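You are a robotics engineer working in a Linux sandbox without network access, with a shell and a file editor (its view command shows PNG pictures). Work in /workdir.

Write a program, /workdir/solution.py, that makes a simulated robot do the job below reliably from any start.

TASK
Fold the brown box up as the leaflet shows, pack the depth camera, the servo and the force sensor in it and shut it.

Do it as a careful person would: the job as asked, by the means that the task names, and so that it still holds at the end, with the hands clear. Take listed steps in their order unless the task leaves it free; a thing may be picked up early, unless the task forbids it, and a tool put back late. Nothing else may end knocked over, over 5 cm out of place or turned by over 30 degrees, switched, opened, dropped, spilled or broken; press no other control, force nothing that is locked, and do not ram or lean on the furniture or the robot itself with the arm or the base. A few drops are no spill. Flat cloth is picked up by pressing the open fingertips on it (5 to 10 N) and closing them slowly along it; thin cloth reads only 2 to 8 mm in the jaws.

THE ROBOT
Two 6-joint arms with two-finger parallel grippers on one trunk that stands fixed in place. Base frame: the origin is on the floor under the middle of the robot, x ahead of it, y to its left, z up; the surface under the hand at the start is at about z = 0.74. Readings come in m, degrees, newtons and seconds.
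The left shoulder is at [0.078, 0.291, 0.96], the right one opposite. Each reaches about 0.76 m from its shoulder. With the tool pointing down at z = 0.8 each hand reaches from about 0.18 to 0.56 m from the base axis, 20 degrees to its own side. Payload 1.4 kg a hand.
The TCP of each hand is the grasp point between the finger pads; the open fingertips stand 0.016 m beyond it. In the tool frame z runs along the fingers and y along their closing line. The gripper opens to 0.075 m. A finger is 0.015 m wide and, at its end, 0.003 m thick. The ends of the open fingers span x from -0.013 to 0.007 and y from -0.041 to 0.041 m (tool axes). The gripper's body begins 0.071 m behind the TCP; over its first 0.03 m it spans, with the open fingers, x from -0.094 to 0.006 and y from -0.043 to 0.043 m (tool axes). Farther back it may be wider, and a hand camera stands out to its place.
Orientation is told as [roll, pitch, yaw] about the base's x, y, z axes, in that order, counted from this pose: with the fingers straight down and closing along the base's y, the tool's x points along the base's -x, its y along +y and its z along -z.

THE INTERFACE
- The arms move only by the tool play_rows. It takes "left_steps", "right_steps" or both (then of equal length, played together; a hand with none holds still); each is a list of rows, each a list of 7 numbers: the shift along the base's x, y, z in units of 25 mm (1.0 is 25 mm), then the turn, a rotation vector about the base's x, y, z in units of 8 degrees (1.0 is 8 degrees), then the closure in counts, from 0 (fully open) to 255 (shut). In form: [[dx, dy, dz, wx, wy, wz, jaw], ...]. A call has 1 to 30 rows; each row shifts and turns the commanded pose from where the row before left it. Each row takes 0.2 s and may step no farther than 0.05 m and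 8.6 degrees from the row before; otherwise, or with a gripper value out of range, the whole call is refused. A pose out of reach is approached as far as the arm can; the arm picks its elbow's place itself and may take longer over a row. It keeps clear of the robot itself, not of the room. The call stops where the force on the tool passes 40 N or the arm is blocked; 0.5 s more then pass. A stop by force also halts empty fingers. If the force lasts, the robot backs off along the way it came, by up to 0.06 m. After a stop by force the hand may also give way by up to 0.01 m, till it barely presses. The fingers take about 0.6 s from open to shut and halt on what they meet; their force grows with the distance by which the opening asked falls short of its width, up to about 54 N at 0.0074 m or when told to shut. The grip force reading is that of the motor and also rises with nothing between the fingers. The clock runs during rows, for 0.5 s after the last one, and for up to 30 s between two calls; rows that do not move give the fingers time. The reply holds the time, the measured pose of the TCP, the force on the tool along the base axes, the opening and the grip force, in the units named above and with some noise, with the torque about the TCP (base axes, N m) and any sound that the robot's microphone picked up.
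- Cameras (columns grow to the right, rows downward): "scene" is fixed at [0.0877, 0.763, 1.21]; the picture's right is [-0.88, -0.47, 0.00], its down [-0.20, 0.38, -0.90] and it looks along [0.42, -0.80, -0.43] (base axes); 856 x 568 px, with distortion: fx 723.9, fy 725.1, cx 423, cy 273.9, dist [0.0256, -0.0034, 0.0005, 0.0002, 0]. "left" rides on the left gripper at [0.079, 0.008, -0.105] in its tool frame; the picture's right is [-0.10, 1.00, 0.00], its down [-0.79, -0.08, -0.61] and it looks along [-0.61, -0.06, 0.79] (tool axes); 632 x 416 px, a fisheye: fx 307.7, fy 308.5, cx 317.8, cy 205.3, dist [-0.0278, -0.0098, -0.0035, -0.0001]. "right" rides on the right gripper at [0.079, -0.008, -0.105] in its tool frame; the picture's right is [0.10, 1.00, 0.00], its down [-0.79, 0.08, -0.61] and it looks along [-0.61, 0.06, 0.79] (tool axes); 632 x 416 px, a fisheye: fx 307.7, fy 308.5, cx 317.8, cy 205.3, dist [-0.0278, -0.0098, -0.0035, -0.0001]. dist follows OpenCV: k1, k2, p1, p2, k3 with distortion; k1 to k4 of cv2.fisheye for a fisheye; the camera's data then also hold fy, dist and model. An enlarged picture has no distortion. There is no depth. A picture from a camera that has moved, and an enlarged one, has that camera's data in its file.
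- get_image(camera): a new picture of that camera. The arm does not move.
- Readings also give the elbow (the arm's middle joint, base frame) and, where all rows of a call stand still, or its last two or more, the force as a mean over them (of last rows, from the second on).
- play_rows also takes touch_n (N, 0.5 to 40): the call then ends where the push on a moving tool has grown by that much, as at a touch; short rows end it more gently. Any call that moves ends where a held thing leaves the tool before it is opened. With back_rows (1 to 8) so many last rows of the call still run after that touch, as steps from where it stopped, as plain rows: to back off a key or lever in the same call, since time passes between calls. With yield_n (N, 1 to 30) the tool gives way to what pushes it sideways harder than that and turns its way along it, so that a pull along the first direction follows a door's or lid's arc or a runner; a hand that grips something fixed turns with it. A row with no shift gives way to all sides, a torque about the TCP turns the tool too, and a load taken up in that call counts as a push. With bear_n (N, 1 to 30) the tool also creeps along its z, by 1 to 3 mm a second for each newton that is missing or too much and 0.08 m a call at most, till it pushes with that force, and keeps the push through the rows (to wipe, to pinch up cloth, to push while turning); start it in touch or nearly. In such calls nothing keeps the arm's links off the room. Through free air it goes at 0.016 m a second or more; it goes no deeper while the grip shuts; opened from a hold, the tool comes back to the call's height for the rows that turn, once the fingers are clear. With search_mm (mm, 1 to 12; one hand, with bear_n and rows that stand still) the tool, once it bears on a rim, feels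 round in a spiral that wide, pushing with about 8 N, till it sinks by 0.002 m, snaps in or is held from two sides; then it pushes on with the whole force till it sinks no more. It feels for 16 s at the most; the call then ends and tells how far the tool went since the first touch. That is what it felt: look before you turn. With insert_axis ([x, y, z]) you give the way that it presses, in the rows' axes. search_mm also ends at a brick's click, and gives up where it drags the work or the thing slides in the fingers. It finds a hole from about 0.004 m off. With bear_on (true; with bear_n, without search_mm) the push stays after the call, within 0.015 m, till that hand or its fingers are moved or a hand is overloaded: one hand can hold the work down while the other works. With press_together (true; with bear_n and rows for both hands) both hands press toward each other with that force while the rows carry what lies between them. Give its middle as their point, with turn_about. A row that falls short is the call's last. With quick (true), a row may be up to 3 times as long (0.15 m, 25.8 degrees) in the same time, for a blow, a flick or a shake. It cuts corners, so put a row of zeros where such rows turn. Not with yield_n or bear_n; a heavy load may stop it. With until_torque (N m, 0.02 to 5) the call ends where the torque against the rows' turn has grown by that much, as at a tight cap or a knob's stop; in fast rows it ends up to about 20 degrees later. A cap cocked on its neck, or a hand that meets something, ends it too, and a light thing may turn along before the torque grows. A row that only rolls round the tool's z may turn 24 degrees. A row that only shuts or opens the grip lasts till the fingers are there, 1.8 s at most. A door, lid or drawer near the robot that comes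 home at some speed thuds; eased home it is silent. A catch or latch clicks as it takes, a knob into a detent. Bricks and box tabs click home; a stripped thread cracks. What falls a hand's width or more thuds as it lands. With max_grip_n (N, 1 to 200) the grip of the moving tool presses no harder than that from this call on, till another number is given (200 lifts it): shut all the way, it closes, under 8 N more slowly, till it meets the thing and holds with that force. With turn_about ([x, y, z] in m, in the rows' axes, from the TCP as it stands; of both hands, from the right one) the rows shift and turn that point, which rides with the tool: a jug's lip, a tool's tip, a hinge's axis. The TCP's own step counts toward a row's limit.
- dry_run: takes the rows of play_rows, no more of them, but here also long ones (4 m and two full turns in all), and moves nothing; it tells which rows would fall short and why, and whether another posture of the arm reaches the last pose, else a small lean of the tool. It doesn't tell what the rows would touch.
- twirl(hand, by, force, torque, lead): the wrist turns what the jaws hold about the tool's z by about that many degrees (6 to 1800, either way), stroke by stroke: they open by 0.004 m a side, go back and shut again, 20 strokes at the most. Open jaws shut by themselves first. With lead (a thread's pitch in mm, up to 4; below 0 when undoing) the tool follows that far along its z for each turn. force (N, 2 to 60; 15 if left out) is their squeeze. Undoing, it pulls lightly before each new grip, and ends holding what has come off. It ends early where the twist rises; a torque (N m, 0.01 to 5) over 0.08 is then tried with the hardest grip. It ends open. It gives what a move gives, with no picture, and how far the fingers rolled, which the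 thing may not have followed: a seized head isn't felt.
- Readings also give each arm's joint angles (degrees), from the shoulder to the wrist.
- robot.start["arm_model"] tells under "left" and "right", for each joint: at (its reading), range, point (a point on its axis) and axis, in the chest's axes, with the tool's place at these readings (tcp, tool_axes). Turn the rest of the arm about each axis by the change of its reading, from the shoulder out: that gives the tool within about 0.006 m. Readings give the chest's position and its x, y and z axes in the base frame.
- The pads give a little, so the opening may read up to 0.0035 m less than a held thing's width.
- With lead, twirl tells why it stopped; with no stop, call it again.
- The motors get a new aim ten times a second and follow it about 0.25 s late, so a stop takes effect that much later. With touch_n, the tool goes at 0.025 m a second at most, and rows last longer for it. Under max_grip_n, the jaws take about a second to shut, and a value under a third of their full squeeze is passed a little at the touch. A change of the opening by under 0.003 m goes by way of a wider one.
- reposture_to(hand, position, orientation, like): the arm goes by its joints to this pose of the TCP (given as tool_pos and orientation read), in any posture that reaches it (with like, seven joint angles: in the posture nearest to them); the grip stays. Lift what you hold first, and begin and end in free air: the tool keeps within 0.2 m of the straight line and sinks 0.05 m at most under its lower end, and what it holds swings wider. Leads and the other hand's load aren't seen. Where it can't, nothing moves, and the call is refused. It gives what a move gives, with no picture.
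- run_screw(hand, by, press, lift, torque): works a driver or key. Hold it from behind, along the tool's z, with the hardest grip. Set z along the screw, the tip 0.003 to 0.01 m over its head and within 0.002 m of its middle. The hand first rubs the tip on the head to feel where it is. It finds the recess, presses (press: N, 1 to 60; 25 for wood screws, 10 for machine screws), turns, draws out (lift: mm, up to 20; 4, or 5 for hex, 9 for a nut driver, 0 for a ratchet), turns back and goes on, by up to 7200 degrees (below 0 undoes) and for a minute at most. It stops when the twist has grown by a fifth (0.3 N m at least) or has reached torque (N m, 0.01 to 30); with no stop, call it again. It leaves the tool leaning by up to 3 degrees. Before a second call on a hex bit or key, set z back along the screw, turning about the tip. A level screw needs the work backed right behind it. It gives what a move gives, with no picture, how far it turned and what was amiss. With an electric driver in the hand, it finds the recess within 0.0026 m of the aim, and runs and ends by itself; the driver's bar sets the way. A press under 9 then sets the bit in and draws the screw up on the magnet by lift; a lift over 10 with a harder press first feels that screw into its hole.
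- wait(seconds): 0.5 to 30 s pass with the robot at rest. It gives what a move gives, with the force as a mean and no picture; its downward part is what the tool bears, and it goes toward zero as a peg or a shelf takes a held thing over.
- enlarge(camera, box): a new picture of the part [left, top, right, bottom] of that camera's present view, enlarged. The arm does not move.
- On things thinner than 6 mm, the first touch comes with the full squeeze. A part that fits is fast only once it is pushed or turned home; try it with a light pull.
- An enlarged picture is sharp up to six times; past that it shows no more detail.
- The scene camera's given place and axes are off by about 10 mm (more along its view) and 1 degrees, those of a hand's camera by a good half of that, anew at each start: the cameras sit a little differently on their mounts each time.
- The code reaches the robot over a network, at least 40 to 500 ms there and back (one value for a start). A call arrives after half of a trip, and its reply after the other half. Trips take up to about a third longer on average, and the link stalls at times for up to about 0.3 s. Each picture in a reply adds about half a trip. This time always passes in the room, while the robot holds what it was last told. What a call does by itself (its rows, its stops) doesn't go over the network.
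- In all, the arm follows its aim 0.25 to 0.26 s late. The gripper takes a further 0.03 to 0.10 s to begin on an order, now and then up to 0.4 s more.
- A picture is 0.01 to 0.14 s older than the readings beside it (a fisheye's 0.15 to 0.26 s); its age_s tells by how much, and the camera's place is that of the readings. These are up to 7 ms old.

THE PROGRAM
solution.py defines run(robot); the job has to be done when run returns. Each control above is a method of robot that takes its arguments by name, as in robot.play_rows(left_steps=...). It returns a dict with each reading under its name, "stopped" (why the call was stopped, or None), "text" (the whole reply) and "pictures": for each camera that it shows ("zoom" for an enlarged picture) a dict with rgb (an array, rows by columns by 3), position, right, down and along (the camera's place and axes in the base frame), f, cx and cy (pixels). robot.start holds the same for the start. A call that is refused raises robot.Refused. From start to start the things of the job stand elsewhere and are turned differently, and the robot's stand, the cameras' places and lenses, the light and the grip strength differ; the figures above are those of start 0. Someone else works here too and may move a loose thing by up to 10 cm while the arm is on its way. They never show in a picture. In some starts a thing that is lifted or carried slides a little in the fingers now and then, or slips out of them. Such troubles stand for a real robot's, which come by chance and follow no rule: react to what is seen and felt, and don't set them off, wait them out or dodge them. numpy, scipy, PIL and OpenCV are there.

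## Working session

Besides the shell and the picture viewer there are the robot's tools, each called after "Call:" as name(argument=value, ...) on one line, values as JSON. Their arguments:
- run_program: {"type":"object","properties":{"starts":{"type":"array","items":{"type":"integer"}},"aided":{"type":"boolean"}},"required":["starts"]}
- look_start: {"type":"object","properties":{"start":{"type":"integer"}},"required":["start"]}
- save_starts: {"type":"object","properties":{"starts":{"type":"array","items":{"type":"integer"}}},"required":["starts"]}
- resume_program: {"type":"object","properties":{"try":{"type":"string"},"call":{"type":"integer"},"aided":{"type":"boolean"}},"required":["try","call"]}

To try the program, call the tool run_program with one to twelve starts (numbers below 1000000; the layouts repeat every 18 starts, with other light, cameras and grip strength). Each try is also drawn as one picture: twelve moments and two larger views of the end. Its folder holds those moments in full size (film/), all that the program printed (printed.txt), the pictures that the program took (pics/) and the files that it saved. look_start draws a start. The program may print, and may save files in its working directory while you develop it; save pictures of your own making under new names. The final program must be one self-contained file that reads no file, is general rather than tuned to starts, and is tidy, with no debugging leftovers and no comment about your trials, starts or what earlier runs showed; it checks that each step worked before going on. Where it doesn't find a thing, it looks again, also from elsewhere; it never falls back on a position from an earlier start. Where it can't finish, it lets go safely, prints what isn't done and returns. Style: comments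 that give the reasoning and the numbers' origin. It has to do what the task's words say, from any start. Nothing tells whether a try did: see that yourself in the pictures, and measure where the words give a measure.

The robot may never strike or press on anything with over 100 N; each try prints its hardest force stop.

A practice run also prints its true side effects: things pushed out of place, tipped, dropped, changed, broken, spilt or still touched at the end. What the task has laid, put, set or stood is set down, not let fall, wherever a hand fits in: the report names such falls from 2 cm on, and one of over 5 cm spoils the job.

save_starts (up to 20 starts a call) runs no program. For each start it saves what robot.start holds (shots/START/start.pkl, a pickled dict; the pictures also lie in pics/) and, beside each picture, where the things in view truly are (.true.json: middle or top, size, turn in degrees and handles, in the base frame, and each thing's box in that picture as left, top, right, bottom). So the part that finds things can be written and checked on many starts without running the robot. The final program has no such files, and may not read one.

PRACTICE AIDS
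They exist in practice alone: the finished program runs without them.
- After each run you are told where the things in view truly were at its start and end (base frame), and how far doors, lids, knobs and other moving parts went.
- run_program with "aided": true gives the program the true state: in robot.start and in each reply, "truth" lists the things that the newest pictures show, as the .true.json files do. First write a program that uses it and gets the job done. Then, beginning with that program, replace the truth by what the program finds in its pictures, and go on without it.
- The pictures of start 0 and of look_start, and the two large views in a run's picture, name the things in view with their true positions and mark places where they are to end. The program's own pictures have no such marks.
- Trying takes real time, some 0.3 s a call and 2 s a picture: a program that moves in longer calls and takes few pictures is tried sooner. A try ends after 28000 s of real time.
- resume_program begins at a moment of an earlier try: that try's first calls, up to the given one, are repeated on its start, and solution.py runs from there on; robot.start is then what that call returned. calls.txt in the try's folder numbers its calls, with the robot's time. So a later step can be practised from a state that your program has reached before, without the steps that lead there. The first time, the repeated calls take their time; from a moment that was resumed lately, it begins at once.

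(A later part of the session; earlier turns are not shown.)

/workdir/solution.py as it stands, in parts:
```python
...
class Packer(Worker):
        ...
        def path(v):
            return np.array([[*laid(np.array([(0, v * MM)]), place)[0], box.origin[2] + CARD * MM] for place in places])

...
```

View /workdir/chk_076_packed.png

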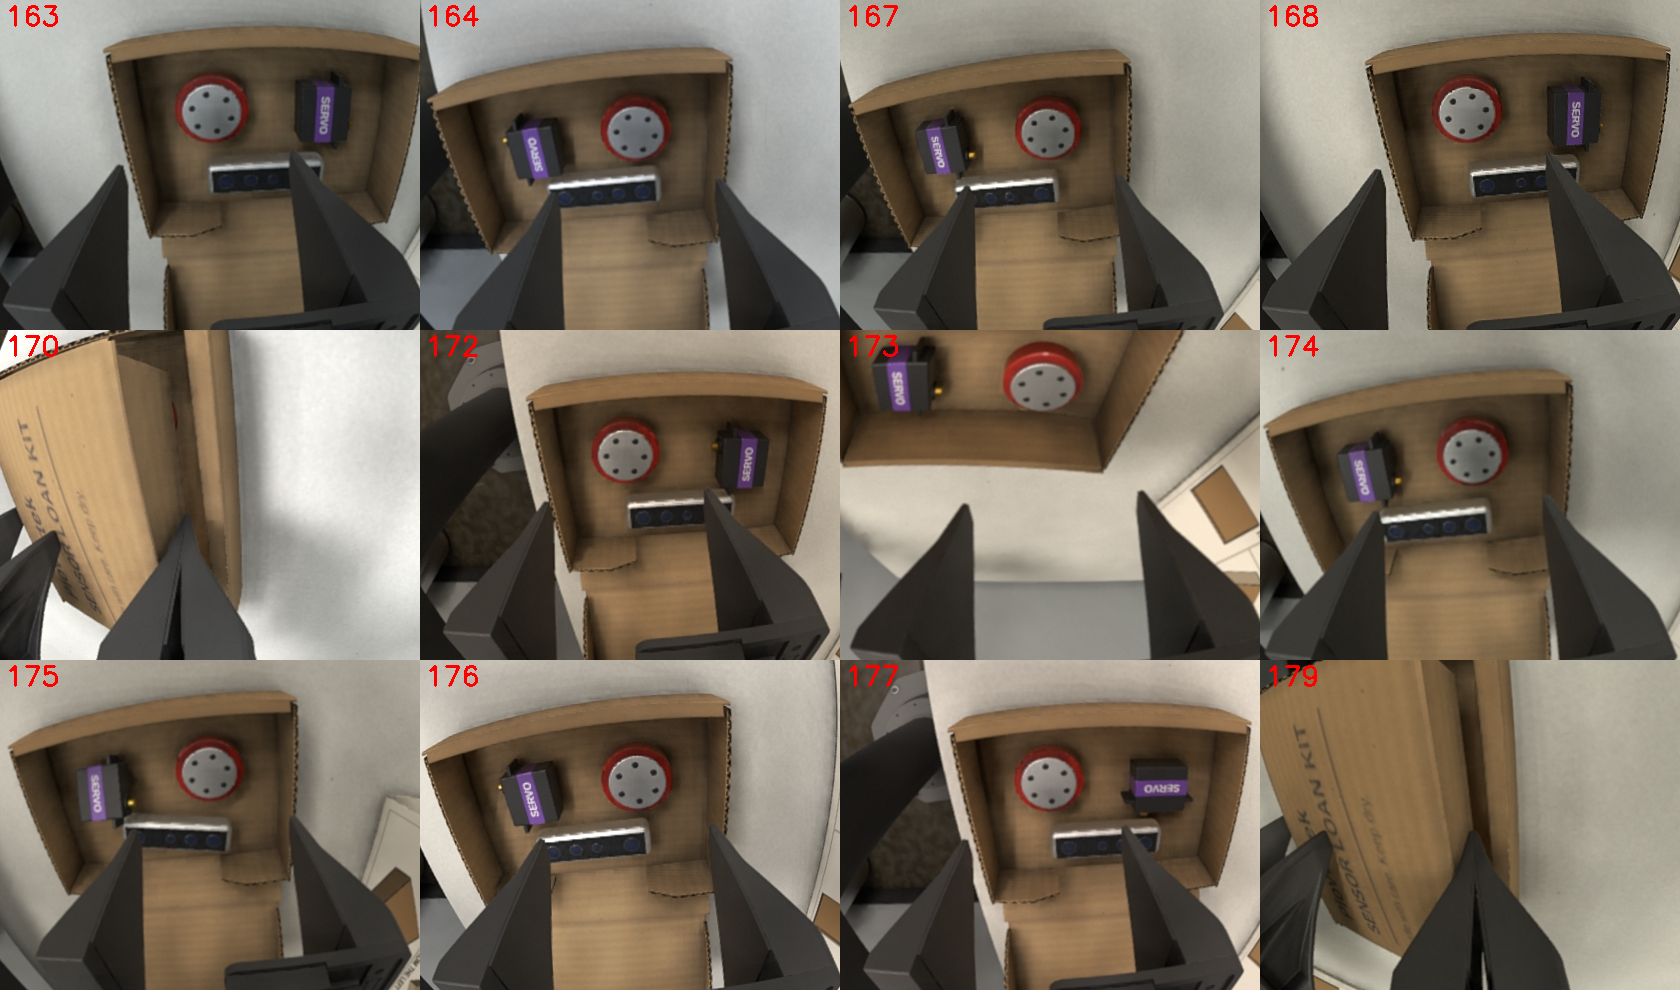

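View /workdir/chk_076_ends.png

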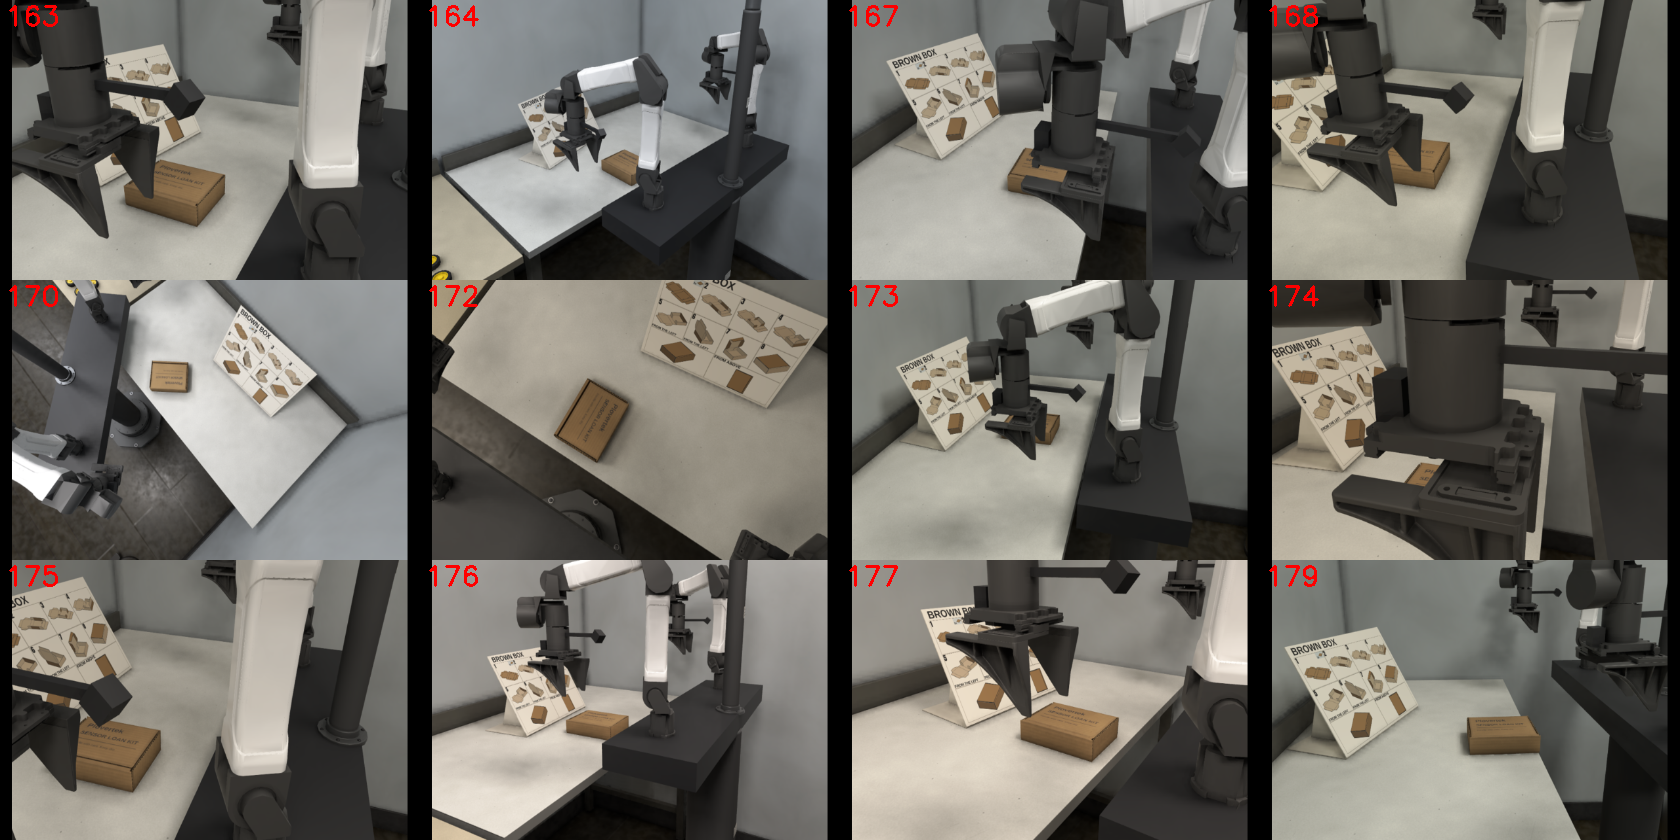

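```bash
cd /workdir && python3 - <<'E'
import glob,os,cv2,numpy as np
rows=[]
for s in (170,173,179):
    P=[f for _,f in sorted((int(os.path.basename(f).split('_')[0]),f) for f in glob.glob(f'runs/076_start{s}/pics/*.png'))]
    ims=[cv2.resize(cv2.imread(f)[:, 60:570],(306,250)) for f in P[-19:-13]]
    cv2.putText(ims[0],str(s),(5,25),0,0.9,(0,0,255),2); rows.append(np.hstack(ims))
cv2.imwrite('chk_076_three.png',np.vstack(rows))
E
sed -n 45,120p solution.py; sed -n 180,470p solution.py
```

```text
    vec = np.asarray(vec, float)
    return vec / (norm(vec)[..., None] + 1e-12)


def dot(a, b):
    return (a * b).sum(-1)


def cross(a, b):
    """np.cross without its overhead, which would dominate the kinematics."""
    a, b = np.asarray(a), np.asarray(b)
    return a[..., [1, 2, 0]] * b[..., [2, 0, 1]] - a[..., [2, 0, 1]] * b[..., [1, 2, 0]]


def spins(axes, points):
    """Twists (6 x n: velocity of the origin, then spin) of turns about axes through points."""
    return np.hstack([cross(points, axes), axes]).T


def shifts(ways):
    """Twists (6 x n) of shifts along ways."""
    return np.hstack([ways, np.zeros_like(ways)]).T


def inside(polygon, points):
    """Which 2-D points lie in the polygon (even-odd rule)."""
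    a, b = polygon, np.roll(polygon, -1, 0)
    x, y = points[..., 0, None], points[..., 1, None]
    at = a[:, 0] + (y - a[:, 1]) * (b[:, 0] - a[:, 0]) / (b[:, 1] - a[:, 1] + 1e-15)
    return (((a[:, 1] > y) != (b[:, 1] > y)) & (x < at)).sum(-1) % 2 == 1


def sample(image, pixels):
    """Bilinear values of an image at pixels (..., 2)."""
    if len(pixels) == 0:
        return np.zeros(pixels.shape[:-1] + image.shape[2:])
    flat = np.float32(pixels).reshape(len(pixels), -1, 2)
    out = cv2.remap(image, flat, None, cv2.INTER_LINEAR, borderMode=cv2.BORDER_CONSTANT)
    return out.reshape(pixels.shape[:-1] + image.shape[2:])


class Lens:
    """Maps between a camera's own axes and its pixels."""

    def __init__(self, picture):
        self.f = np.array([picture['f'], picture.get('fy', picture['f'])])
        self.c = np.array([picture['cx'], picture['cy']])
        self.fisheye = picture.get('model') == 'fisheye'
        dist = list(picture.get('dist', [0] * 5))
        # An ordinary lens has tangential terms too, but they are below a tenth of a pixel.
        self.k = dist[:4] if self.fisheye else [dist[0], dist[1], dist[4], 0]

    def stretch(self, r):
        k, s = self.k, r * r
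        return 1 + s * (k[0] + s * (k[1] + s * (k[2] + s * k[3])))

    def pixels(self, points):
        side = norm(points[..., :2]) + 1e-12
        angle = np.minimum(np.arctan2(side, points[..., 2]), 1.4 if self.fisheye else 1.0)
        r = angle if self.fisheye else np.tan(angle)
        return self.c + self.f * points[..., :2] * (r * self.stretch(r) / side)[..., None]

    def rays(self, pixels):
        off = (pixels - self.c) / self.f
        seen = r = np.minimum(norm(off), 1.15)
        for _ in range(8):
            r = seen / self.stretch(r)
        angle = (r if self.fisheye else np.arctan(r))[..., None]
        return np.concatenate([unit(off) * np.sin(angle), np.cos(angle)], -1)


class Chain:
    """An arm's kinematics from robot.start['arm_model'], and a model of their errors.

    The errors are 6 joint offsets, 6 of the arm's foot, the sag of 5 joints for each metre
    of the gripper's lever, and 6 of the camera's mount. USUAL and SPREAD are their size for
        follows its command nor reckons its force well."""
        return self.margin(q) if q is None else min(self.margin(q), (np.degrees(q[2]) - 35) / 2)


# ---------------------------------------------------------------- the blank
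# Measured in mm on pictures of the flat blank. u runs across the box, v from its front
# wall to its lid, and the origin is on the table under the middle of the base.
CARD = 3.0


def mirrored(half):
    return half + [(-u, v) for u, v in reversed(half)]


def blank_panels():
    """name: (parent, a point of the crease, the way out from the crease, outline)."""
    panels = {
        'base': (None, (0, 0), (0, 1), mirrored([(91.6, -69.1), (91.6, 69.1)])),
        'front': ('base', (0, -69.1), (0, -1), mirrored([(92.6, -114.1), (92.6, -69.1)])),
        'top': ('front', (0, -114.1), (0, -1), mirrored([(88.6, -120.8), (88.6, -114.1)])),
        'inner': ('top', (0, -120.8), (0, -1), mirrored(
            [(33, -163.6), (34.5, -166.7), (65.5, -166.7), (67, -163.6), (85.5, -163.6), (88.6, -120.8)])),
        'back': ('base', (0, 69.1), (0, 1), mirrored([(91.3, 69.1), (91.3, 114.1)])),
        'lid': ('back', (0, 114.1), (0, 1), mirrored([(87.0, 114.1), (87.0, 242.1)])),
        'flap': ('lid', (0, 242.1), (0, 1), mirrored([(82, 242.1), (70.5, 278.8)])),
    }
    paired = {
        'side': ('base', (91.6, 0), (1, 0), [(91.6, -66.5), (136.6, -66.5), (136.6, 66.5), (91.6, 66.5)]),
        'front ear': ('side', (114.5, -65.7), (0, -1),
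                      [(94.5, -124.3), (124.4, -124.3), (134.4, -104.4), (134.4, -65.7), (94.5, -65.7)]),
        'back ear': ('side', (114.5, 65.7), (0, 1),
                     [(94.5, 65.7), (134.4, 65.7), (134.4, 98.4), (124.4, 118.3), (94.5, 118.3)]),
        'wing': ('lid', (87.0, 190), (1, 0),
                 [(87.0, 121), (94, 122.5), (101.8, 127.3), (109.4, 135.6), (117, 147.7),
                  (123.8, 161.6), (123.8, 221.3), (87.0, 235.5)]),
    }
    for name, (parent, at, out, outline) in paired.items():
        for s in (1, -1):
            panels[name, s] = ((parent, s) if parent in paired else parent, (s * at[0], at[1]),
                               (s * out[0], out[1]), [(s * u, v) for u, v in outline[::s]])
    return panels


class Panel:
    """A stiff piece of the blank, in m and in the flat blank's axes."""

    def __init__(self, index, parent, at, out, outline):
        self.index, self.parent = index, parent
        self.at = np.array([*at, CARD / 2]) * MM
        self.out = np.array([*out, 0.0])
        self.axis = cross(self.out, Z)             # folding turns about this axis
        self.outline = np.array(outline) * MM       # anticlockwise
        self.length = ((self.outline - self.at[:2]) @ self.out[:2]).max() / MM
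        self.line = [index] + (parent.line if parent else [])


PANELS = {}
for _name, (_parent, *_rest) in blank_panels().items():
    PANELS[_name] = Panel(len(PANELS), PANELS.get(_parent), *_rest)
SLOT = [(32, -64.9), (32, -60), (68.5, -60), (68.5, -64.9)]


def blank_edges(step=4 * MM):
    """Points along all cuts and creases: place, way out of the panel, panel, and whether it is a cut."""
    rows = []
    loops = [(panel, panel.outline) for panel in PANELS.values()]
    loops += [(PANELS['base'], np.array([(s * u, v) for u, v in SLOT[::s]]) * MM) for s in (1, -1)]
    for panel, loop in loops:
        for a, b in zip(loop, np.roll(loop, -1, 0)):
            count, out = int(norm(b - a) / step), unit([b[1] - a[1], a[0] - b[0]])
            for k in range(count if count > 1 else 0):
                at = a + (b - a) * (k + 0.5) / count
                beside = [other for other in PANELS.values() if inside(other.outline, at + 0.3 * MM * out)]
                if not any(other.parent is panel for other in beside):
                    rows.append([*at, CARD / 2 * MM, *out, 0, panel.index, panel.parent not in beside])
    rows = np.array(rows)
    return rows[:, :3], rows[:, 3:6], rows[:, 6].astype(int), rows[:, 7] > 0


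def blank_rims(step=20 * MM):
    """The panels' outlines in pieces short enough to be drawn straight in a fisheye's picture."""
    rows = np.array([[*at, CARD / 2 * MM, panel.index] for panel in PANELS.values()
                     for a, b in zip(panel.outline, np.roll(panel.outline, -1, 0))
                     for at in np.linspace(a, b, int(norm(b - a) / step) + 1, endpoint=False)])
    return rows[:, :3], rows[:, 3].astype(int)


EDGE_AT, EDGE_OUT, EDGE_PANEL, EDGE_CUT = blank_edges()
EDGE_PARENT = np.array([(panel.parent or panel).index for panel in PANELS.values()])[EDGE_PANEL]
RIM_AT, RIM_PANEL = blank_rims()
GRID = np.mgrid[-140:140:7, -170:280:7, 0:1].reshape(3, -1).T
FACES = {name: GRID[inside(panel.outline, GRID * MM)] for name, panel in PANELS.items()}
HANGS_ON = np.array([[k in panel.line for k in range(1, len(PANELS))] for panel in PANELS.values()])


class Shape:
    """The box in one state: x, y, lift, two tilts, yaw, then each crease's angle (radians).
    It rests on its base (tipped 0), or is rocked over the back crease onto its back wall and lid (1)."""

    def __init__(self, state, tipped):
        self.state, self.tipped, self.origin = state, tipped, state[:3] + Z * TABLE
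        self.angle = np.degrees(np.r_[0, state[6:]])
        level, back = rot([state[3], state[4], 0]) @ rot(Z * state[5]), PANELS['back']
        R = [level @ turn(back.axis, -tipped * self.angle[back.index])]
        t = [self.origin + (level - R[0]) @ back.at]
        for panel in list(PANELS.values())[1:]:
            k = panel.parent.index
            R.append(R[k] @ rot(panel.axis * state[5 + panel.index]))
            t.append(t[k] + (R[k] - R[-1]) @ panel.at)
        self.R, self.t = np.array(R), np.array(t)

    def point(self, name, flat):
        """Where a panel's point, given in mm on the flat blank, now is."""
        k = PANELS[name].index
        return np.asarray(flat, float) * MM @ self.R[k].T + self.t[k]

    def local(self, point, name='base'):
        k = PANELS[name].index
        return (point - self.t[k]) @ self.R[k] / MM

    def twists(self):
        panels = list(PANELS.values())[1:]
        axes = np.array([self.R[p.index] @ p.axis for p in panels])
        points = np.array([self.R[p.index] @ p.at + self.t[p.index] for p in panels])
        return np.hstack([shifts(np.eye(3)), spins(np.eye(3), self.origin), spins(axes, points)])

    def hides(self, eye, points, own):
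        """Which points (on the panels own) lie behind another panel."""
        hidden = np.zeros(len(points), bool)
        for panel in PANELS.values():
            k = panel.index
            e, p = (eye - self.t[k]) @ self.R[k], (points - self.t[k]) @ self.R[k]
            for level in (0.2 * MM, (CARD - 0.2) * MM):
                part = (level - e[2]) / (p[:, 2] - e[2] + 1e-12)
                test = np.flatnonzero((part > 0) & (part < 1) & (own != k) & ~hidden)
                hidden[test] = inside(panel.outline, e[:2] + part[test, None] * (p[test] - e)[:, :2])
        return hidden

    def edges(self, eye):
        """The edge points as an eye sees them: the rim of the face that it sees, the far rim
        of the cut (the same where the cut is turned away), the way out, the way along, and
        whether it is an edge at all: a crease is round and shows only as a skyline."""
        R = self.R[EDGE_PANEL]
        mid = np.einsum('nij,nj->ni', R, EDGE_AT) + self.t[EDGE_PANEL]
        out, up = np.einsum('nij,nj->ni', R, EDGE_OUT), R[:, :, 2]
        along = cross(up, out)
        across = unit(cross(along, eye - mid))
        across *= np.sign(dot(across, out))[:, None]
        skyline = dot(across, np.einsum('nij,nj->ni', self.R[EDGE_PARENT], EDGE_OUT)) < 0
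        face = np.where(EDGE_CUT[:, None], np.sign(dot(eye - mid, up))[:, None] * up, across) * CARD / 2 * MM
        shows = EDGE_CUT & (dot(eye - mid, out) > 0)
        return mid + face, np.where(shows[:, None], mid - face, mid + face), out, along, EDGE_CUT | skyline


# ---------------------------------------------------------------- seeing
APEXES = np.array([[4.7, -39.8, 16], [4.7, 39.8, 16]]) * MM    # the open fingers' corners, tool axes


def tint(pictures):
    """A camera's colour cast. The white table is the bluest large thing that it sees."""
    rgb = np.float32([picture['rgb'][::4, ::4] for picture in pictures]).reshape(-1, 3)
    rgb = rgb[rgb.max(1) < 245]
    white = np.median(rgb[rgb[:, 2] >= np.percentile(rgb[:, 2], 85)], 0)
    return white / white.mean()


def brownness(rgb):
    """Card gives about 0.2 in any light, the table and the fingers about 0."""
    return (rgb[..., 0] - rgb[..., 2]) / (rgb.sum(-1) + 20)


def square(size):
    return np.ones((size, size), np.uint8)


class View:
    """A picture of a hand's camera, with the arm's joints at that time. clear: where no hand can be."""

    def __init__(self, eye, picture, q, cast, clear=0):
        self.eye, self.q, self.lens = eye, q, Lens(picture)
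        self.rgb = rgb = cv2.GaussianBlur(np.float32(picture['rgb']), (0, 0), 0.6) / np.float32(cast)
        soft = cv2.GaussianBlur(rgb, (0, 0), 1.0)
        card = (brownness(soft) > 0.1) & (soft[..., 1] > 0.55 * soft[..., 0]) & (soft[..., 0] > 20)
        level = max(np.percentile(np.r_[0, soft[..., 0][card]], 70), 0.6 * np.percentile(soft, 95))
        # Hands hide what lies behind them, so nothing is concluded where the picture is dark grey.
        dark = np.uint8(~card & (soft.max(2) < 0.56 * level))
        dark = cv2.dilate(cv2.morphologyEx(dark, cv2.MORPH_OPEN, square(5)), square(7), borderValue=1)
        parts = cv2.connectedComponents(np.uint8(1 - dark * (1 - clear)))[1]
        # A patch amid the dark that holds no card may be a gleam on the hand.
        self.free = np.float32((parts > 0) & (np.bincount(parts.ravel(), card.ravel() + 0.005) > 30)[parts])
        self.card = (2 * np.float32(card) - 1) * self.free      # 1 card, -1 something else, 0 hidden


def edge_scores(view, at, normal, band, offsets, cut):
    """How well each edge's picture, shifted along its normal by each offset, is explained
    by: card, then a dark cut of band pixels, then anything else."""
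    if len(at) == 0:
        return np.zeros((0, len(offsets)))
    blur = max(1.0, 0.8 * (offsets[1] - offsets[0]))
    s = -3 * blur + np.linspace(0, 1, 12) * (band[:, None] + 6 * blur)
    card = 0.5 - 0.5 * np.tanh(0.85 * s / blur)
    beyond = 0.5 + 0.5 * np.tanh(0.85 * (s - band[:, None]) / blur)
    model = card + np.where(cut, 0.4, 1.0)[:, None] * (1 - card - beyond)
    basis = np.linalg.qr(np.stack([model, beyond], -1))[0]
    along = s[:, None, :, None] + offsets[None, :, None, None]
    pixels = at[:, None, None] + normal[:, None, None] * along
    seen = sample(view.rgb, pixels).astype(float)
    mean = seen.mean(2)
    gain = ((basis.transpose(0, 2, 1)[:, None] @ seen) ** 2).sum((2, 3)) / 12 - (mean ** 2).sum(-1)
    is_card = np.clip((brownness(seen[:, :, :2].mean(2)) - 0.06) / 0.05, 0, 1)
    return np.sqrt(np.maximum(gain, 0)) / (norm(mean) + 30) * is_card * sample(view.free, pixels[:, :, 8])


def finger_apex(bright, near):
    """The pixel of a fingertip, in the brightest of many pictures: only the hand stays dark."""
    left, top, zoom = int(near[0]) - 45, int(near[1]) - 40, 4
    patch = cv2.resize(bright[top:top + 100, left:left + 90], None, fx=zoom, fy=zoom)
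    level = (np.percentile(patch[-20 * zoom:], 10) + np.median(patch[:50 * zoom])) / 2
    labels = cv2.connectedComponents(np.uint8(patch < level))[1]
    rows, cols = np.nonzero(labels == np.bincount(labels[-1], minlength=2)[1:].argmax() + 1)
    tip = np.array([cols[rows < rows.min() + 3 * zoom].mean(), rows.min()])
    return (tip + 0.5) / zoom - 0.5 + [left, top]


class Tracker:
    """One iterated Kalman filter for both arms' errors and the box's state."""

    ARM = len(Chain.SPREAD)
    BOX = slice(2 * ARM, 2 * ARM + 5 + len(PANELS))
    PLACE = BOX.start + np.array([0, 1, 5])
    JITTER = np.r_[[0.5 * MM] * 3, [0.002] * 3]     # what the error model leaves unexplained
    SHARE = 0.7                                     # of the box's outline that a view must bear out

    def __init__(self, chains, mounts):
        self.chains, self.mounts, self.unhidden, self.fixed = chains, mounts, {}, {}
        self.share, self.tipped = self.SHARE, 0
        self.x = np.r_[Chain.USUAL, Chain.USUAL, np.zeros(11 + len(PANELS))]
        self.cov = np.diag(np.r_[Chain.SPREAD, Chain.SPREAD, [1e-4] * (5 + len(PANELS)), self.JITTER] ** 2)

    def arm_slice(self, eye):
        return slice(eye * self.ARM, (eye + 1) * self.ARM)

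    def errors(self, eye):
        return self.x[self.arm_slice(eye)]

    def shape(self):
        return Shape(self.x[self.BOX].copy(), self.tipped)

    def swings(self):
        """Which way each panel swings with each crease, while the one that the box rests on stays."""
        return HANGS_ON - self.tipped * HANGS_ON[PANELS['back'].index]

    def reset(self, index, value, spread):
        self.x[index] = value
        self.cov[index, :] = self.cov[:, index] = 0
        self.cov[index, index] = np.square(spread)

    def crease(self, name):
        return self.BOX.start + 5 + PANELS[name].index

    def spread(self, name):
        """How unsure a crease's angle is, in degrees."""
        return np.degrees(np.sqrt(self.cov[self.crease(name), self.crease(name)]))

    def guess(self, name, angle, spread):
        self.reset(self.crease(name), np.radians(angle), np.radians(spread))

    def loosen(self):
        """Since the last look the box may have been moved, and its bent creases may have crept."""
        self.reset(self.PLACE, self.x[self.PLACE], [0.02, 0.02, 0.1])
        creases = np.arange(self.BOX.start + 6, self.BOX.stop)
        self.cov[creases, creases] += (0.02 * (np.abs(self.x[creases]) > 0.02)) ** 2
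        self.fix(self.fixed)

    def fix(self, angles):
        """From now on these creases can't move."""
        self.fixed = angles
        for name, angle in angles.items():
            self.guess(name, angle, 0.5)

    def camera(self, view, x=None):
        """The camera's true place and axes, and its twist for each entry of the state."""
        x = self.x if x is None else x
        err, chain = x[self.arm_slice(view.eye)], self.chains[view.eye]
        p, R, axes, points = chain.true(view.q, err)
        at, facing = self.mounts[view.eye]
        R = rot(x[-3:]) @ R
        place = p + x[-6:-3] + R @ (at + err[17:20])
        twists = np.zeros((6, len(x)))
        twists[:, self.arm_slice(view.eye)] = np.hstack([
            spins(axes, points), shifts(np.eye(3)), spins(np.eye(3), points[0]),
```

View /workdir/chk_076_three.png

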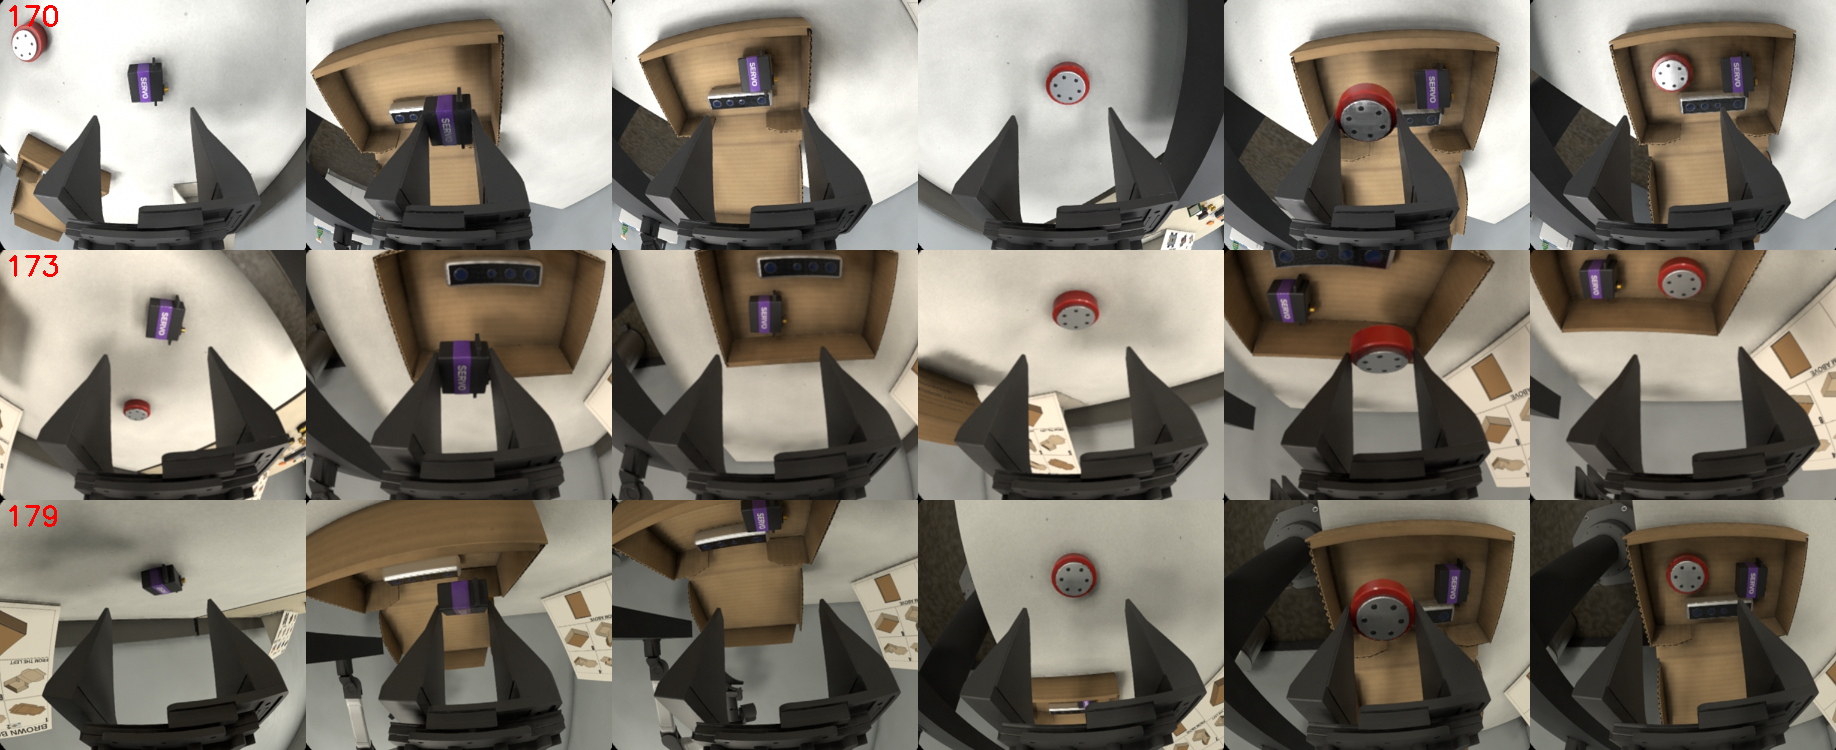

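```bash
cd /workdir && sed -n 470,765p solution.py
```

```text
            spins(axes, points), shifts(np.eye(3)), spins(np.eye(3), points[0]),
            (spins(axes, points) * chain.levers(p, R, axes, points))[:, 1:], shifts(R.T), spins(R.T, place)])
        twists[:, -6:] = np.hstack([shifts(np.eye(3)), spins(np.eye(3), p)])
        return place, R @ rot(err[20:23]) @ facing, twists

    def correct(self, H, miss, noise):
        """A plain Kalman step for measurements that differ by miss from what was expected."""
        gain = self.cov @ H.T @ np.linalg.inv(H @ self.cov @ H.T + np.eye(len(miss)) * noise ** 2)
        self.x += gain @ miss
        self.cov -= gain @ H @ self.cov
        self.cov = (self.cov + self.cov.T) / 2

    def see_fingers(self, views):
        """Ties a camera to its hand by where its views show the open fingertips."""
        eye, lens, bright = views[0].eye, views[0].lens, np.max([view.rgb.max(2) for view in views], 0)
        self.unhidden[eye] = np.float32(cv2.erode(np.uint8(bright > 0.55 * np.percentile(bright, 75)), square(9)))
        at, facing = self.mounts[eye]
        mount = np.arange(17, 23) + eye * self.ARM

        def apexes(err):
            return lens.pixels((APEXES - at - err[:3]) @ rot(err[3:]) @ facing).ravel()

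        now = apexes(self.x[mount])
        H = np.zeros((4, len(self.x)))
        H[:, mount] = np.array([apexes(self.x[mount] + 1e-5 * way) - now for way in np.eye(6)]).T / 1e-5
        self.correct(H, np.r_[finger_apex(bright, now[:2]), finger_apex(bright, now[2:])] - now, 0.7)

    def silhouette(self, view, state):
        place, axes = view.camera
        shape, drawn = Shape(state, self.tipped), np.zeros(view.card.shape, np.uint8)
        points = np.einsum('nij,nj->ni', shape.R[RIM_PANEL], RIM_AT) + shape.t[RIM_PANEL]
        pixels = np.int32(view.lens.pixels((points - place) @ axes) * 4)
        for loop in np.split(pixels, np.flatnonzero(np.diff(RIM_PANEL)) + 1):
            cv2.fillPoly(drawn, [loop], 1, shift=2)
        return drawn

    def overlap(self, view, state):
        """How well the box's silhouette in a state covers the card in the view, in pixels."""
        drawn = self.silhouette(view, state)
        return cv2.mean(view.card, drawn)[0] * cv2.countNonZero(drawn)

    def slide(self, view, x, first):
        """Moves the box over the table, in steps from first down, till its silhouette fits."""
        x = x.copy()
        view.camera = self.camera(view, x)[:2]
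        state, best = x[self.BOX], self.overlap(view, x[self.BOX])
        way = rot(Z * state[5])[:2, 0]
        # Shifts, and turns about the front wall, the base and the lid.
        moves = np.array([[1, 0, 0], [0, 1, 0], [0.7, 0.7, 0], [0.7, -0.7, 0]] + [[*way * k, 6] for k in (-0.7, 0, 1)])
        while first > 1.5 * MM:
            tries = np.tile(state, (2 * len(moves), 1))
            tries[:, [0, 1, 5]] += np.vstack([moves, -moves]) * first
            scores = [self.overlap(view, tried) for tried in tries]
            if max(scores) > best + 30:
                state[:], best = tries[np.argmax(scores)], max(scores)
            else:
                first /= 2
        return x

    def sweep_lid(self, views):
        """Sets the back wall and the lid to where the silhouette fits best. From high above only the sum
        of their angles shows well, so it is shared as they are folded: first the wall, then the lid."""
        creases, x, rated = [self.crease('back'), self.crease('lid')], self.x.copy(), []
        for view in views:
            view.camera = self.camera(view)[:2]
        for both in range(0, 181, 3):
            back = np.interp(both, [0, 44, 110, 160], [0, 44, 53, 87])
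            x[creases] = np.radians([back, both - back])
            rated.append((sum(self.overlap(view, x[self.BOX]) for view in views), *x[creases]))
        self.reset(creases, max(rated)[1:], np.radians([2, 4]))

    def expect(self, view, x, panels=None):
        """The edges that the view should show in state x, and how they move with the state."""
        place, axes, twists = self.camera(view, x)
        shape = Shape(x[self.BOX], self.tipped)
        rim, far, out, along, use = shape.edges(place)

        def pixels(points):
            return view.lens.pixels((points - place) @ axes)

        use &= sample(view.free, pixels(rim)) > 0.99
        keep = np.flatnonzero(use if panels is None else use & panels[EDGE_PANEL])
        nearer = rim[keep] + np.where(EDGE_CUT[keep, None], -out[keep], 4 * unit(place - rim[keep])) * MM
        keep = keep[~shape.hides(place, nearer, EDGE_PANEL[keep])]
        rim, far, out, along = rim[keep], far[keep], out[keep], along[keep]
        at = pixels(rim)
        slope = np.stack([pixels(rim + 1e-5 * way) - at for way in np.eye(3)], -1) / 1e-5
        normal = unit(np.einsum('nij,nj->ni', slope, along))[:, ::-1] * [1, -1]
        pull = np.einsum('ni,nij->nj', normal, slope)
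        sign = np.sign((pull * out).sum(1))[:, None]
        normal, pull = normal * sign, pull * sign
        band = np.abs(dot(pull, far - rim))
        # A panel seen edge-on shows only its cut: then whichever side has card counts as its face.
        beyond = at + normal * band[:, None]
        swap = ((dot(out, unit(cross(cross(along, place - rim), along))) > 0.98)
                & (sample(view.card, beyond + 3 * normal) > sample(view.card, at - 3 * normal)))[:, None]
        at, normal, pull = np.where(swap, beyond, at), np.where(swap, -normal, normal), np.where(swap, -pull, pull)
        wrench = np.hstack([pull, cross(rim, pull)])
        H = -wrench @ twists
        H[:, self.BOX] = wrench @ shape.twists() * np.c_[np.ones((len(keep), 6)), self.swings()[EDGE_PANEL[keep]]]
        return keep, at, normal, band, H

    def scan(self, view, x, name, angles, panels):
        """How well a view bears out each of a crease's angles, going by the edges of some panels."""
        x, k, scores = x.copy(), self.crease(name), []
        view.camera = self.camera(view, x)[:2]
        for x[k] in angles:
            keep, at, normal, band, _ = self.expect(view, x, panels)
            edges = edge_scores(view, at, normal, band, np.arange(-1.5, 1.6, 1), EDGE_CUT[keep]).max(1)
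            crowd = np.exp(-(norm(at[:, None] - at) / 6) ** 2).sum(1)
            scores.append(((np.clip(edges / 0.12, 0, 1.5) - 0.35) / crowd).sum() + self.overlap(view, x[self.BOX]) / 60)
        return np.array(scores)

    def fit(self, view, x, reach, panels=None):
        """Fits the state to the view's edges, sought within each reach (pixels) in turn.
        Gives the state, its covariance, the edges in view, which of them were found and which are on the outline."""
        x, prior = x.copy(), np.linalg.inv(self.cov)
        for radius in reach:
            keep, at, normal, band, H = self.expect(view, x, panels)
            step = max(0.5, radius / 12)
            offsets = np.arange(-radius, radius + 0.01, step)
            score = edge_scores(view, at, normal, band, offsets, EDGE_CUT[keep])
            # Beyond an edge of the silhouette there should be no more card.
            view.camera, beyond = self.camera(view, x)[:2], at + normal * (band[:, None] + 4)
            outer = sample(self.silhouette(view, x[self.BOX]), beyond) == 0
            farther = beyond[:, None, None] + normal[:, None, None] * (offsets[:, None] + [1, 5, 9])[..., None]
            score *= 1 - 0.7 * outer[:, None] * (sample(view.card, farther).max(2) > 0)
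            best = np.clip((score * (1 - 0.4 * (offsets / radius) ** 2)).argmax(1), 1, len(offsets) - 2)
            low, top, high = (score[np.arange(len(keep)), best + k] for k in (-1, 0, 1))
            miss = offsets[best] + step * np.clip(0.5 * (high - low) / np.maximum(2 * top - low - high, 1e-6), -1, 1)
            trust = np.clip((top - 0.02) / 0.06, 0, 1)
            # Neighbouring points err alike, so each counts for less than its own noise would allow.
            noise, change = max(2.0, radius / 2), np.zeros(len(x))
            for scale in (4, 2, 1, 1, 1):
                left = miss - H @ change
                weight = trust / (1 + (left / (scale * max(0.8, radius / 6))) ** 2) ** 2 / noise ** 2
                info = prior + (H.T * weight) @ H
                change = np.linalg.solve(info, (H.T * weight) @ miss + prior @ (self.x - x))
            x += change
        found = (np.abs(left) < 1.5 + 0.3 * band) & (trust > 0.3)
        return x, np.linalg.inv(info), keep, found, outer & (found | (sample(view.free, beyond) > 0.5))

    def follow(self, *views):
        """Updates the state from views of the box at rest. False, with nothing changed, if none bears it out."""
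        def hanging(names):
            return self.swings()[:, [PANELS[name].index - 1 for name in names]].any(1)

        doubt = [name for name in list(PANELS)[1:] if self.spread(name) > 5]
        before, fits = (self.x.copy(), self.cov.copy()), [self.x] * len(views)
        for first in (16 * MM, 64 * MM):
            self.reset(np.arange(-6, 0), 0, self.JITTER)
            fits = [self.fit(view, self.slide(view, x, first), (14, 8, 5), ~hanging(doubt))[0] for view, x in zip(views, fits)]
            for done, name in enumerate(doubt, 1):
                k, spread = self.crease(name), np.radians(self.spread(name))
                angles = self.x[k] + np.arange(-3 * spread, 3 * spread, np.radians(2))
                angles, panels = angles[(angles > -0.4) & (angles < 2.2)], hanging([name]) & ~hanging(doubt[done:])
                scores = sum(self.scan(view, x, name, angles, panels) for view, x in zip(views, fits))
                for x in fits:
                    x[k] = angles[np.argmax(scores - ((angles - self.x[k]) / spread) ** 2)]
                self.reset(k, x[k], np.radians(2.5))
            borne = False
            for view, x in zip(views, fits):
                self.reset(np.arange(-6, 0), 0, self.JITTER)
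                x, cov, keep, found, outer = self.fit(view, x, (8, 5, 3, 3))
                if found[outer].sum() > max(40, self.share * outer.sum()):
                    self.x, self.cov, borne = x, cov, True
            if borne:
                return True
            self.x, self.cov = before[0].copy(), before[1].copy()
        return False


# ---------------------------------------------------------------- finding things on the table
def patch(x, y, half_x, half_y):
    """Points (m) that fill a rectangle given in mm."""
    return (np.mgrid[-half_x:half_x + 0.1:2, -half_y:half_y + 0.1:2].reshape(2, -1).T + [x, y]) * MM


def ring(radius):
    angles = np.linspace(0, 2 * np.pi, 48, endpoint=False)
    return np.c_[np.cos(angles), np.sin(angles)] * radius * MM


def frame(half_x, half_y):
    """Points along a rectangle's four sides, as many on each."""
    run, ends = np.tile(np.linspace(-0.7, 0.7, 12), 2), np.repeat([1, -1], 12)
    return np.vstack([np.c_[run, ends], np.c_[ends, run]]) * [half_x, half_y] * MM


# name: half its size in mm (the jaws close along the second), and its looks as
# (colour, height in mm, points, weight): where that colour should be, and where it should not.
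THINGS = {
    'depth camera': ((44, 13), [('black', 19, patch(0, 0, 38, 7), 1), ('black', 19, frame(49, 19), -1),
                                ('black', 19, np.vstack([patch(x, 0, 5, 4) for x in (-52, 52)]), -1)]),
    'servo': ((27, 21), [('purple', 20, patch(0, 0, 18, 4), 0.7), ('purple', 20, frame(27, 13), -0.5),
                         ('black', 20, np.vstack([patch(0, y, 18, 2) for y in (-13, 13)]), 0.3),
                         ('black', 20, frame(32, 27), -0.4)]),
    'force sensor': ((24, 24), [('red', 10, ring(21), 1), ('red', 10, ring(32), -0.7)]),
}
LEAFLET_LEAN = np.radians(30)      # the leaflet is an A3 sheet that leans back on a stand


def colour_mask(view, colour):
    soft = cv2.GaussianBlur(view.rgb, (0, 0), 1.0)
    r, g, b = soft.transpose(2, 0, 1)
    if colour == 'red':
        red = cv2.morphologyEx(np.uint8((r - 2 * g + b > 0.15 * r + 4) & (r > 1.1 * b)), cv2.MORPH_CLOSE, square(7))
        for rim in cv2.findContours(red, cv2.RETR_EXTERNAL, cv2.CHAIN_APPROX_SIMPLE)[0]:
            cv2.fillConvexPoly(red, cv2.convexHull(rim), 1)       # the ring and the plate in it
        return red
    if colour == 'purple':
        return (b > 1.2 * g + 6) & (r > 1.02 * g)
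    return (r < 0.5 * cv2.morphologyEx(r, cv2.MORPH_CLOSE, square(91))) & (brownness(soft) < 0.08)


class Map:
    """A grid of places over the table, onto which views are thrown at any height."""

    def __init__(self, tracker, views, middle=(0.52, 0), half=(0.42, 0.68), cell=4 * MM):
        self.views, self.cell, self.allowed = views, cell, True
        self.cameras = [tracker.camera(view)[:2] for view in views]
        self.unhidden = [tracker.unhidden.get(view.eye) for view in views]
        lines = [np.arange(at - by, at + by, cell) for at, by in zip(middle, half)]
        self.places = np.stack(np.meshgrid(*lines, [TABLE], indexing='ij'), -1)[:, :, 0]

    def share(self, images, shown, height):
        """The images' mean on the level at a height (mm); near views count for more."""
        total, count = 0, 0.5
        for image, seen, view, (place, axes) in zip(images, shown, self.views, self.cameras):
            rays = (self.places + Z * height * MM - place) @ axes
            pixels, weight = view.lens.pixels(rays), norm(rays) ** -3
            total += weight * sample(np.float32(image * seen), pixels)
            count += weight * sample(seen, pixels)
        return np.float32(total / count)

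    def card(self, height):
        return self.share([view.card for view in self.views], [view.free for view in self.views], height)

    def colour(self, colour, height):
        return self.share([colour_mask(view, colour) for view in self.views], self.unhidden, height)

    def match(self, parts, yaws):
        """The best score of a pattern of (map, points, weight), and its x, y and yaw."""
        found = []
        for yaw in np.radians(yaws):
            score = 0
            for image, points, weight in parts:
                cells = np.rint(points @ rot(Z * yaw)[:2, :2].T / self.cell).astype(int)
                reach = np.abs(cells).max()
                kernel = np.zeros((2 * reach + 1,) * 2, np.float32)
                np.add.at(kernel, tuple(cells.T + reach), weight / len(points))
                score += cv2.filter2D(image, -1, kernel, borderType=cv2.BORDER_CONSTANT)
            score = cv2.GaussianBlur(score, (0, 0), 2 * MM / self.cell) * self.allowed
            found.append((score.max(), *self.places.reshape(-1, 3)[score.argmax(), :2], yaw))
        return max(found)[0], np.array(max(found)[1:])

    def find_box(self, state, tipped, turned):
        """The score and the place of the box, folded as in state and turned from there by so many degrees at most."""
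        shape = Shape(np.r_[0, 0, -TABLE, 0, 0, 0, state[6:]], tipped)
        points = np.vstack([shape.point(name, face) for name, face in FACES.items()])
        level = np.rint(points[:, 2] / 0.025) * 25
        return self.match([(self.card(height), points[level == height, :2], np.mean(level == height))
                           for height in set(level)], np.degrees(state[5]) + np.arange(-turned, turned, 4))

    def find_thing(self, name):
        """A thing's place, or None."""
        (long, wide), looks = THINGS[name]
        maps = {key: self.colour(*key) for key in {look[:2] for look in looks}}
        score, place = self.match([(maps[look[:2]], *look[2:]) for look in looks], range(0, 180 if long > wide else 1, 4))
        return place if score > 0.35 else None

    def find_leaflet(self):
        """Points all over the leaflet, found by its four brown drawings and the paper beside them."""
        sin, cos = np.sin(LEAFLET_LEAN), np.cos(LEAFLET_LEAN)
        parts = []
        for up, brown, paper in ((40, (100, -100), (160, 50, -50, -150)), (70, (100, -100), (160, 30, -50, -150)),
                                 (145, (-151,), (-206, -101)), (223, (147,), (203, 98))):
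            for spots, weight in ((brown, 1), (paper, -0.25)):
                points = np.vstack([patch(up * sin, across, 0, 18 * abs(weight)) for across in spots])
                parts.append((self.card(up * cos), points, weight * len(spots) / 9))
        score, (x, y, yaw) = self.match(parts, range(-70, 71, 3))
        up, across = np.mgrid[0:305:16j, -210:210:22j].reshape(2, -1) * MM
        points = np.c_[up * sin, across, up * cos] @ rot(Z * yaw).T + [x, y, TABLE]
        return points if score > 0.45 else points[:0]

    def find_edge(self):
        """The table's near edge, where the dark floor begins: its normal and its distance from the origin."""
        light = self.share([view.rgb[..., 0] / np.percentile(view.rgb, 95) for view in self.views], self.unhidden, 0)
        x, y, yaw = self.match([(light, patch(10 * s, 0, 2, 350), s) for s in (1, -1)], range(-60, 61))[1]
        inward = np.array([np.cos(yaw), np.sin(yaw)])
        return inward, inward @ [x, y]


# ---------------------------------------------------------------- moving
class Trouble(Exception):
    """A step could not be done."""
```

```bash
cd /workdir && cmp solution.py keep076/solution.py
```

```text
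(no output)
```

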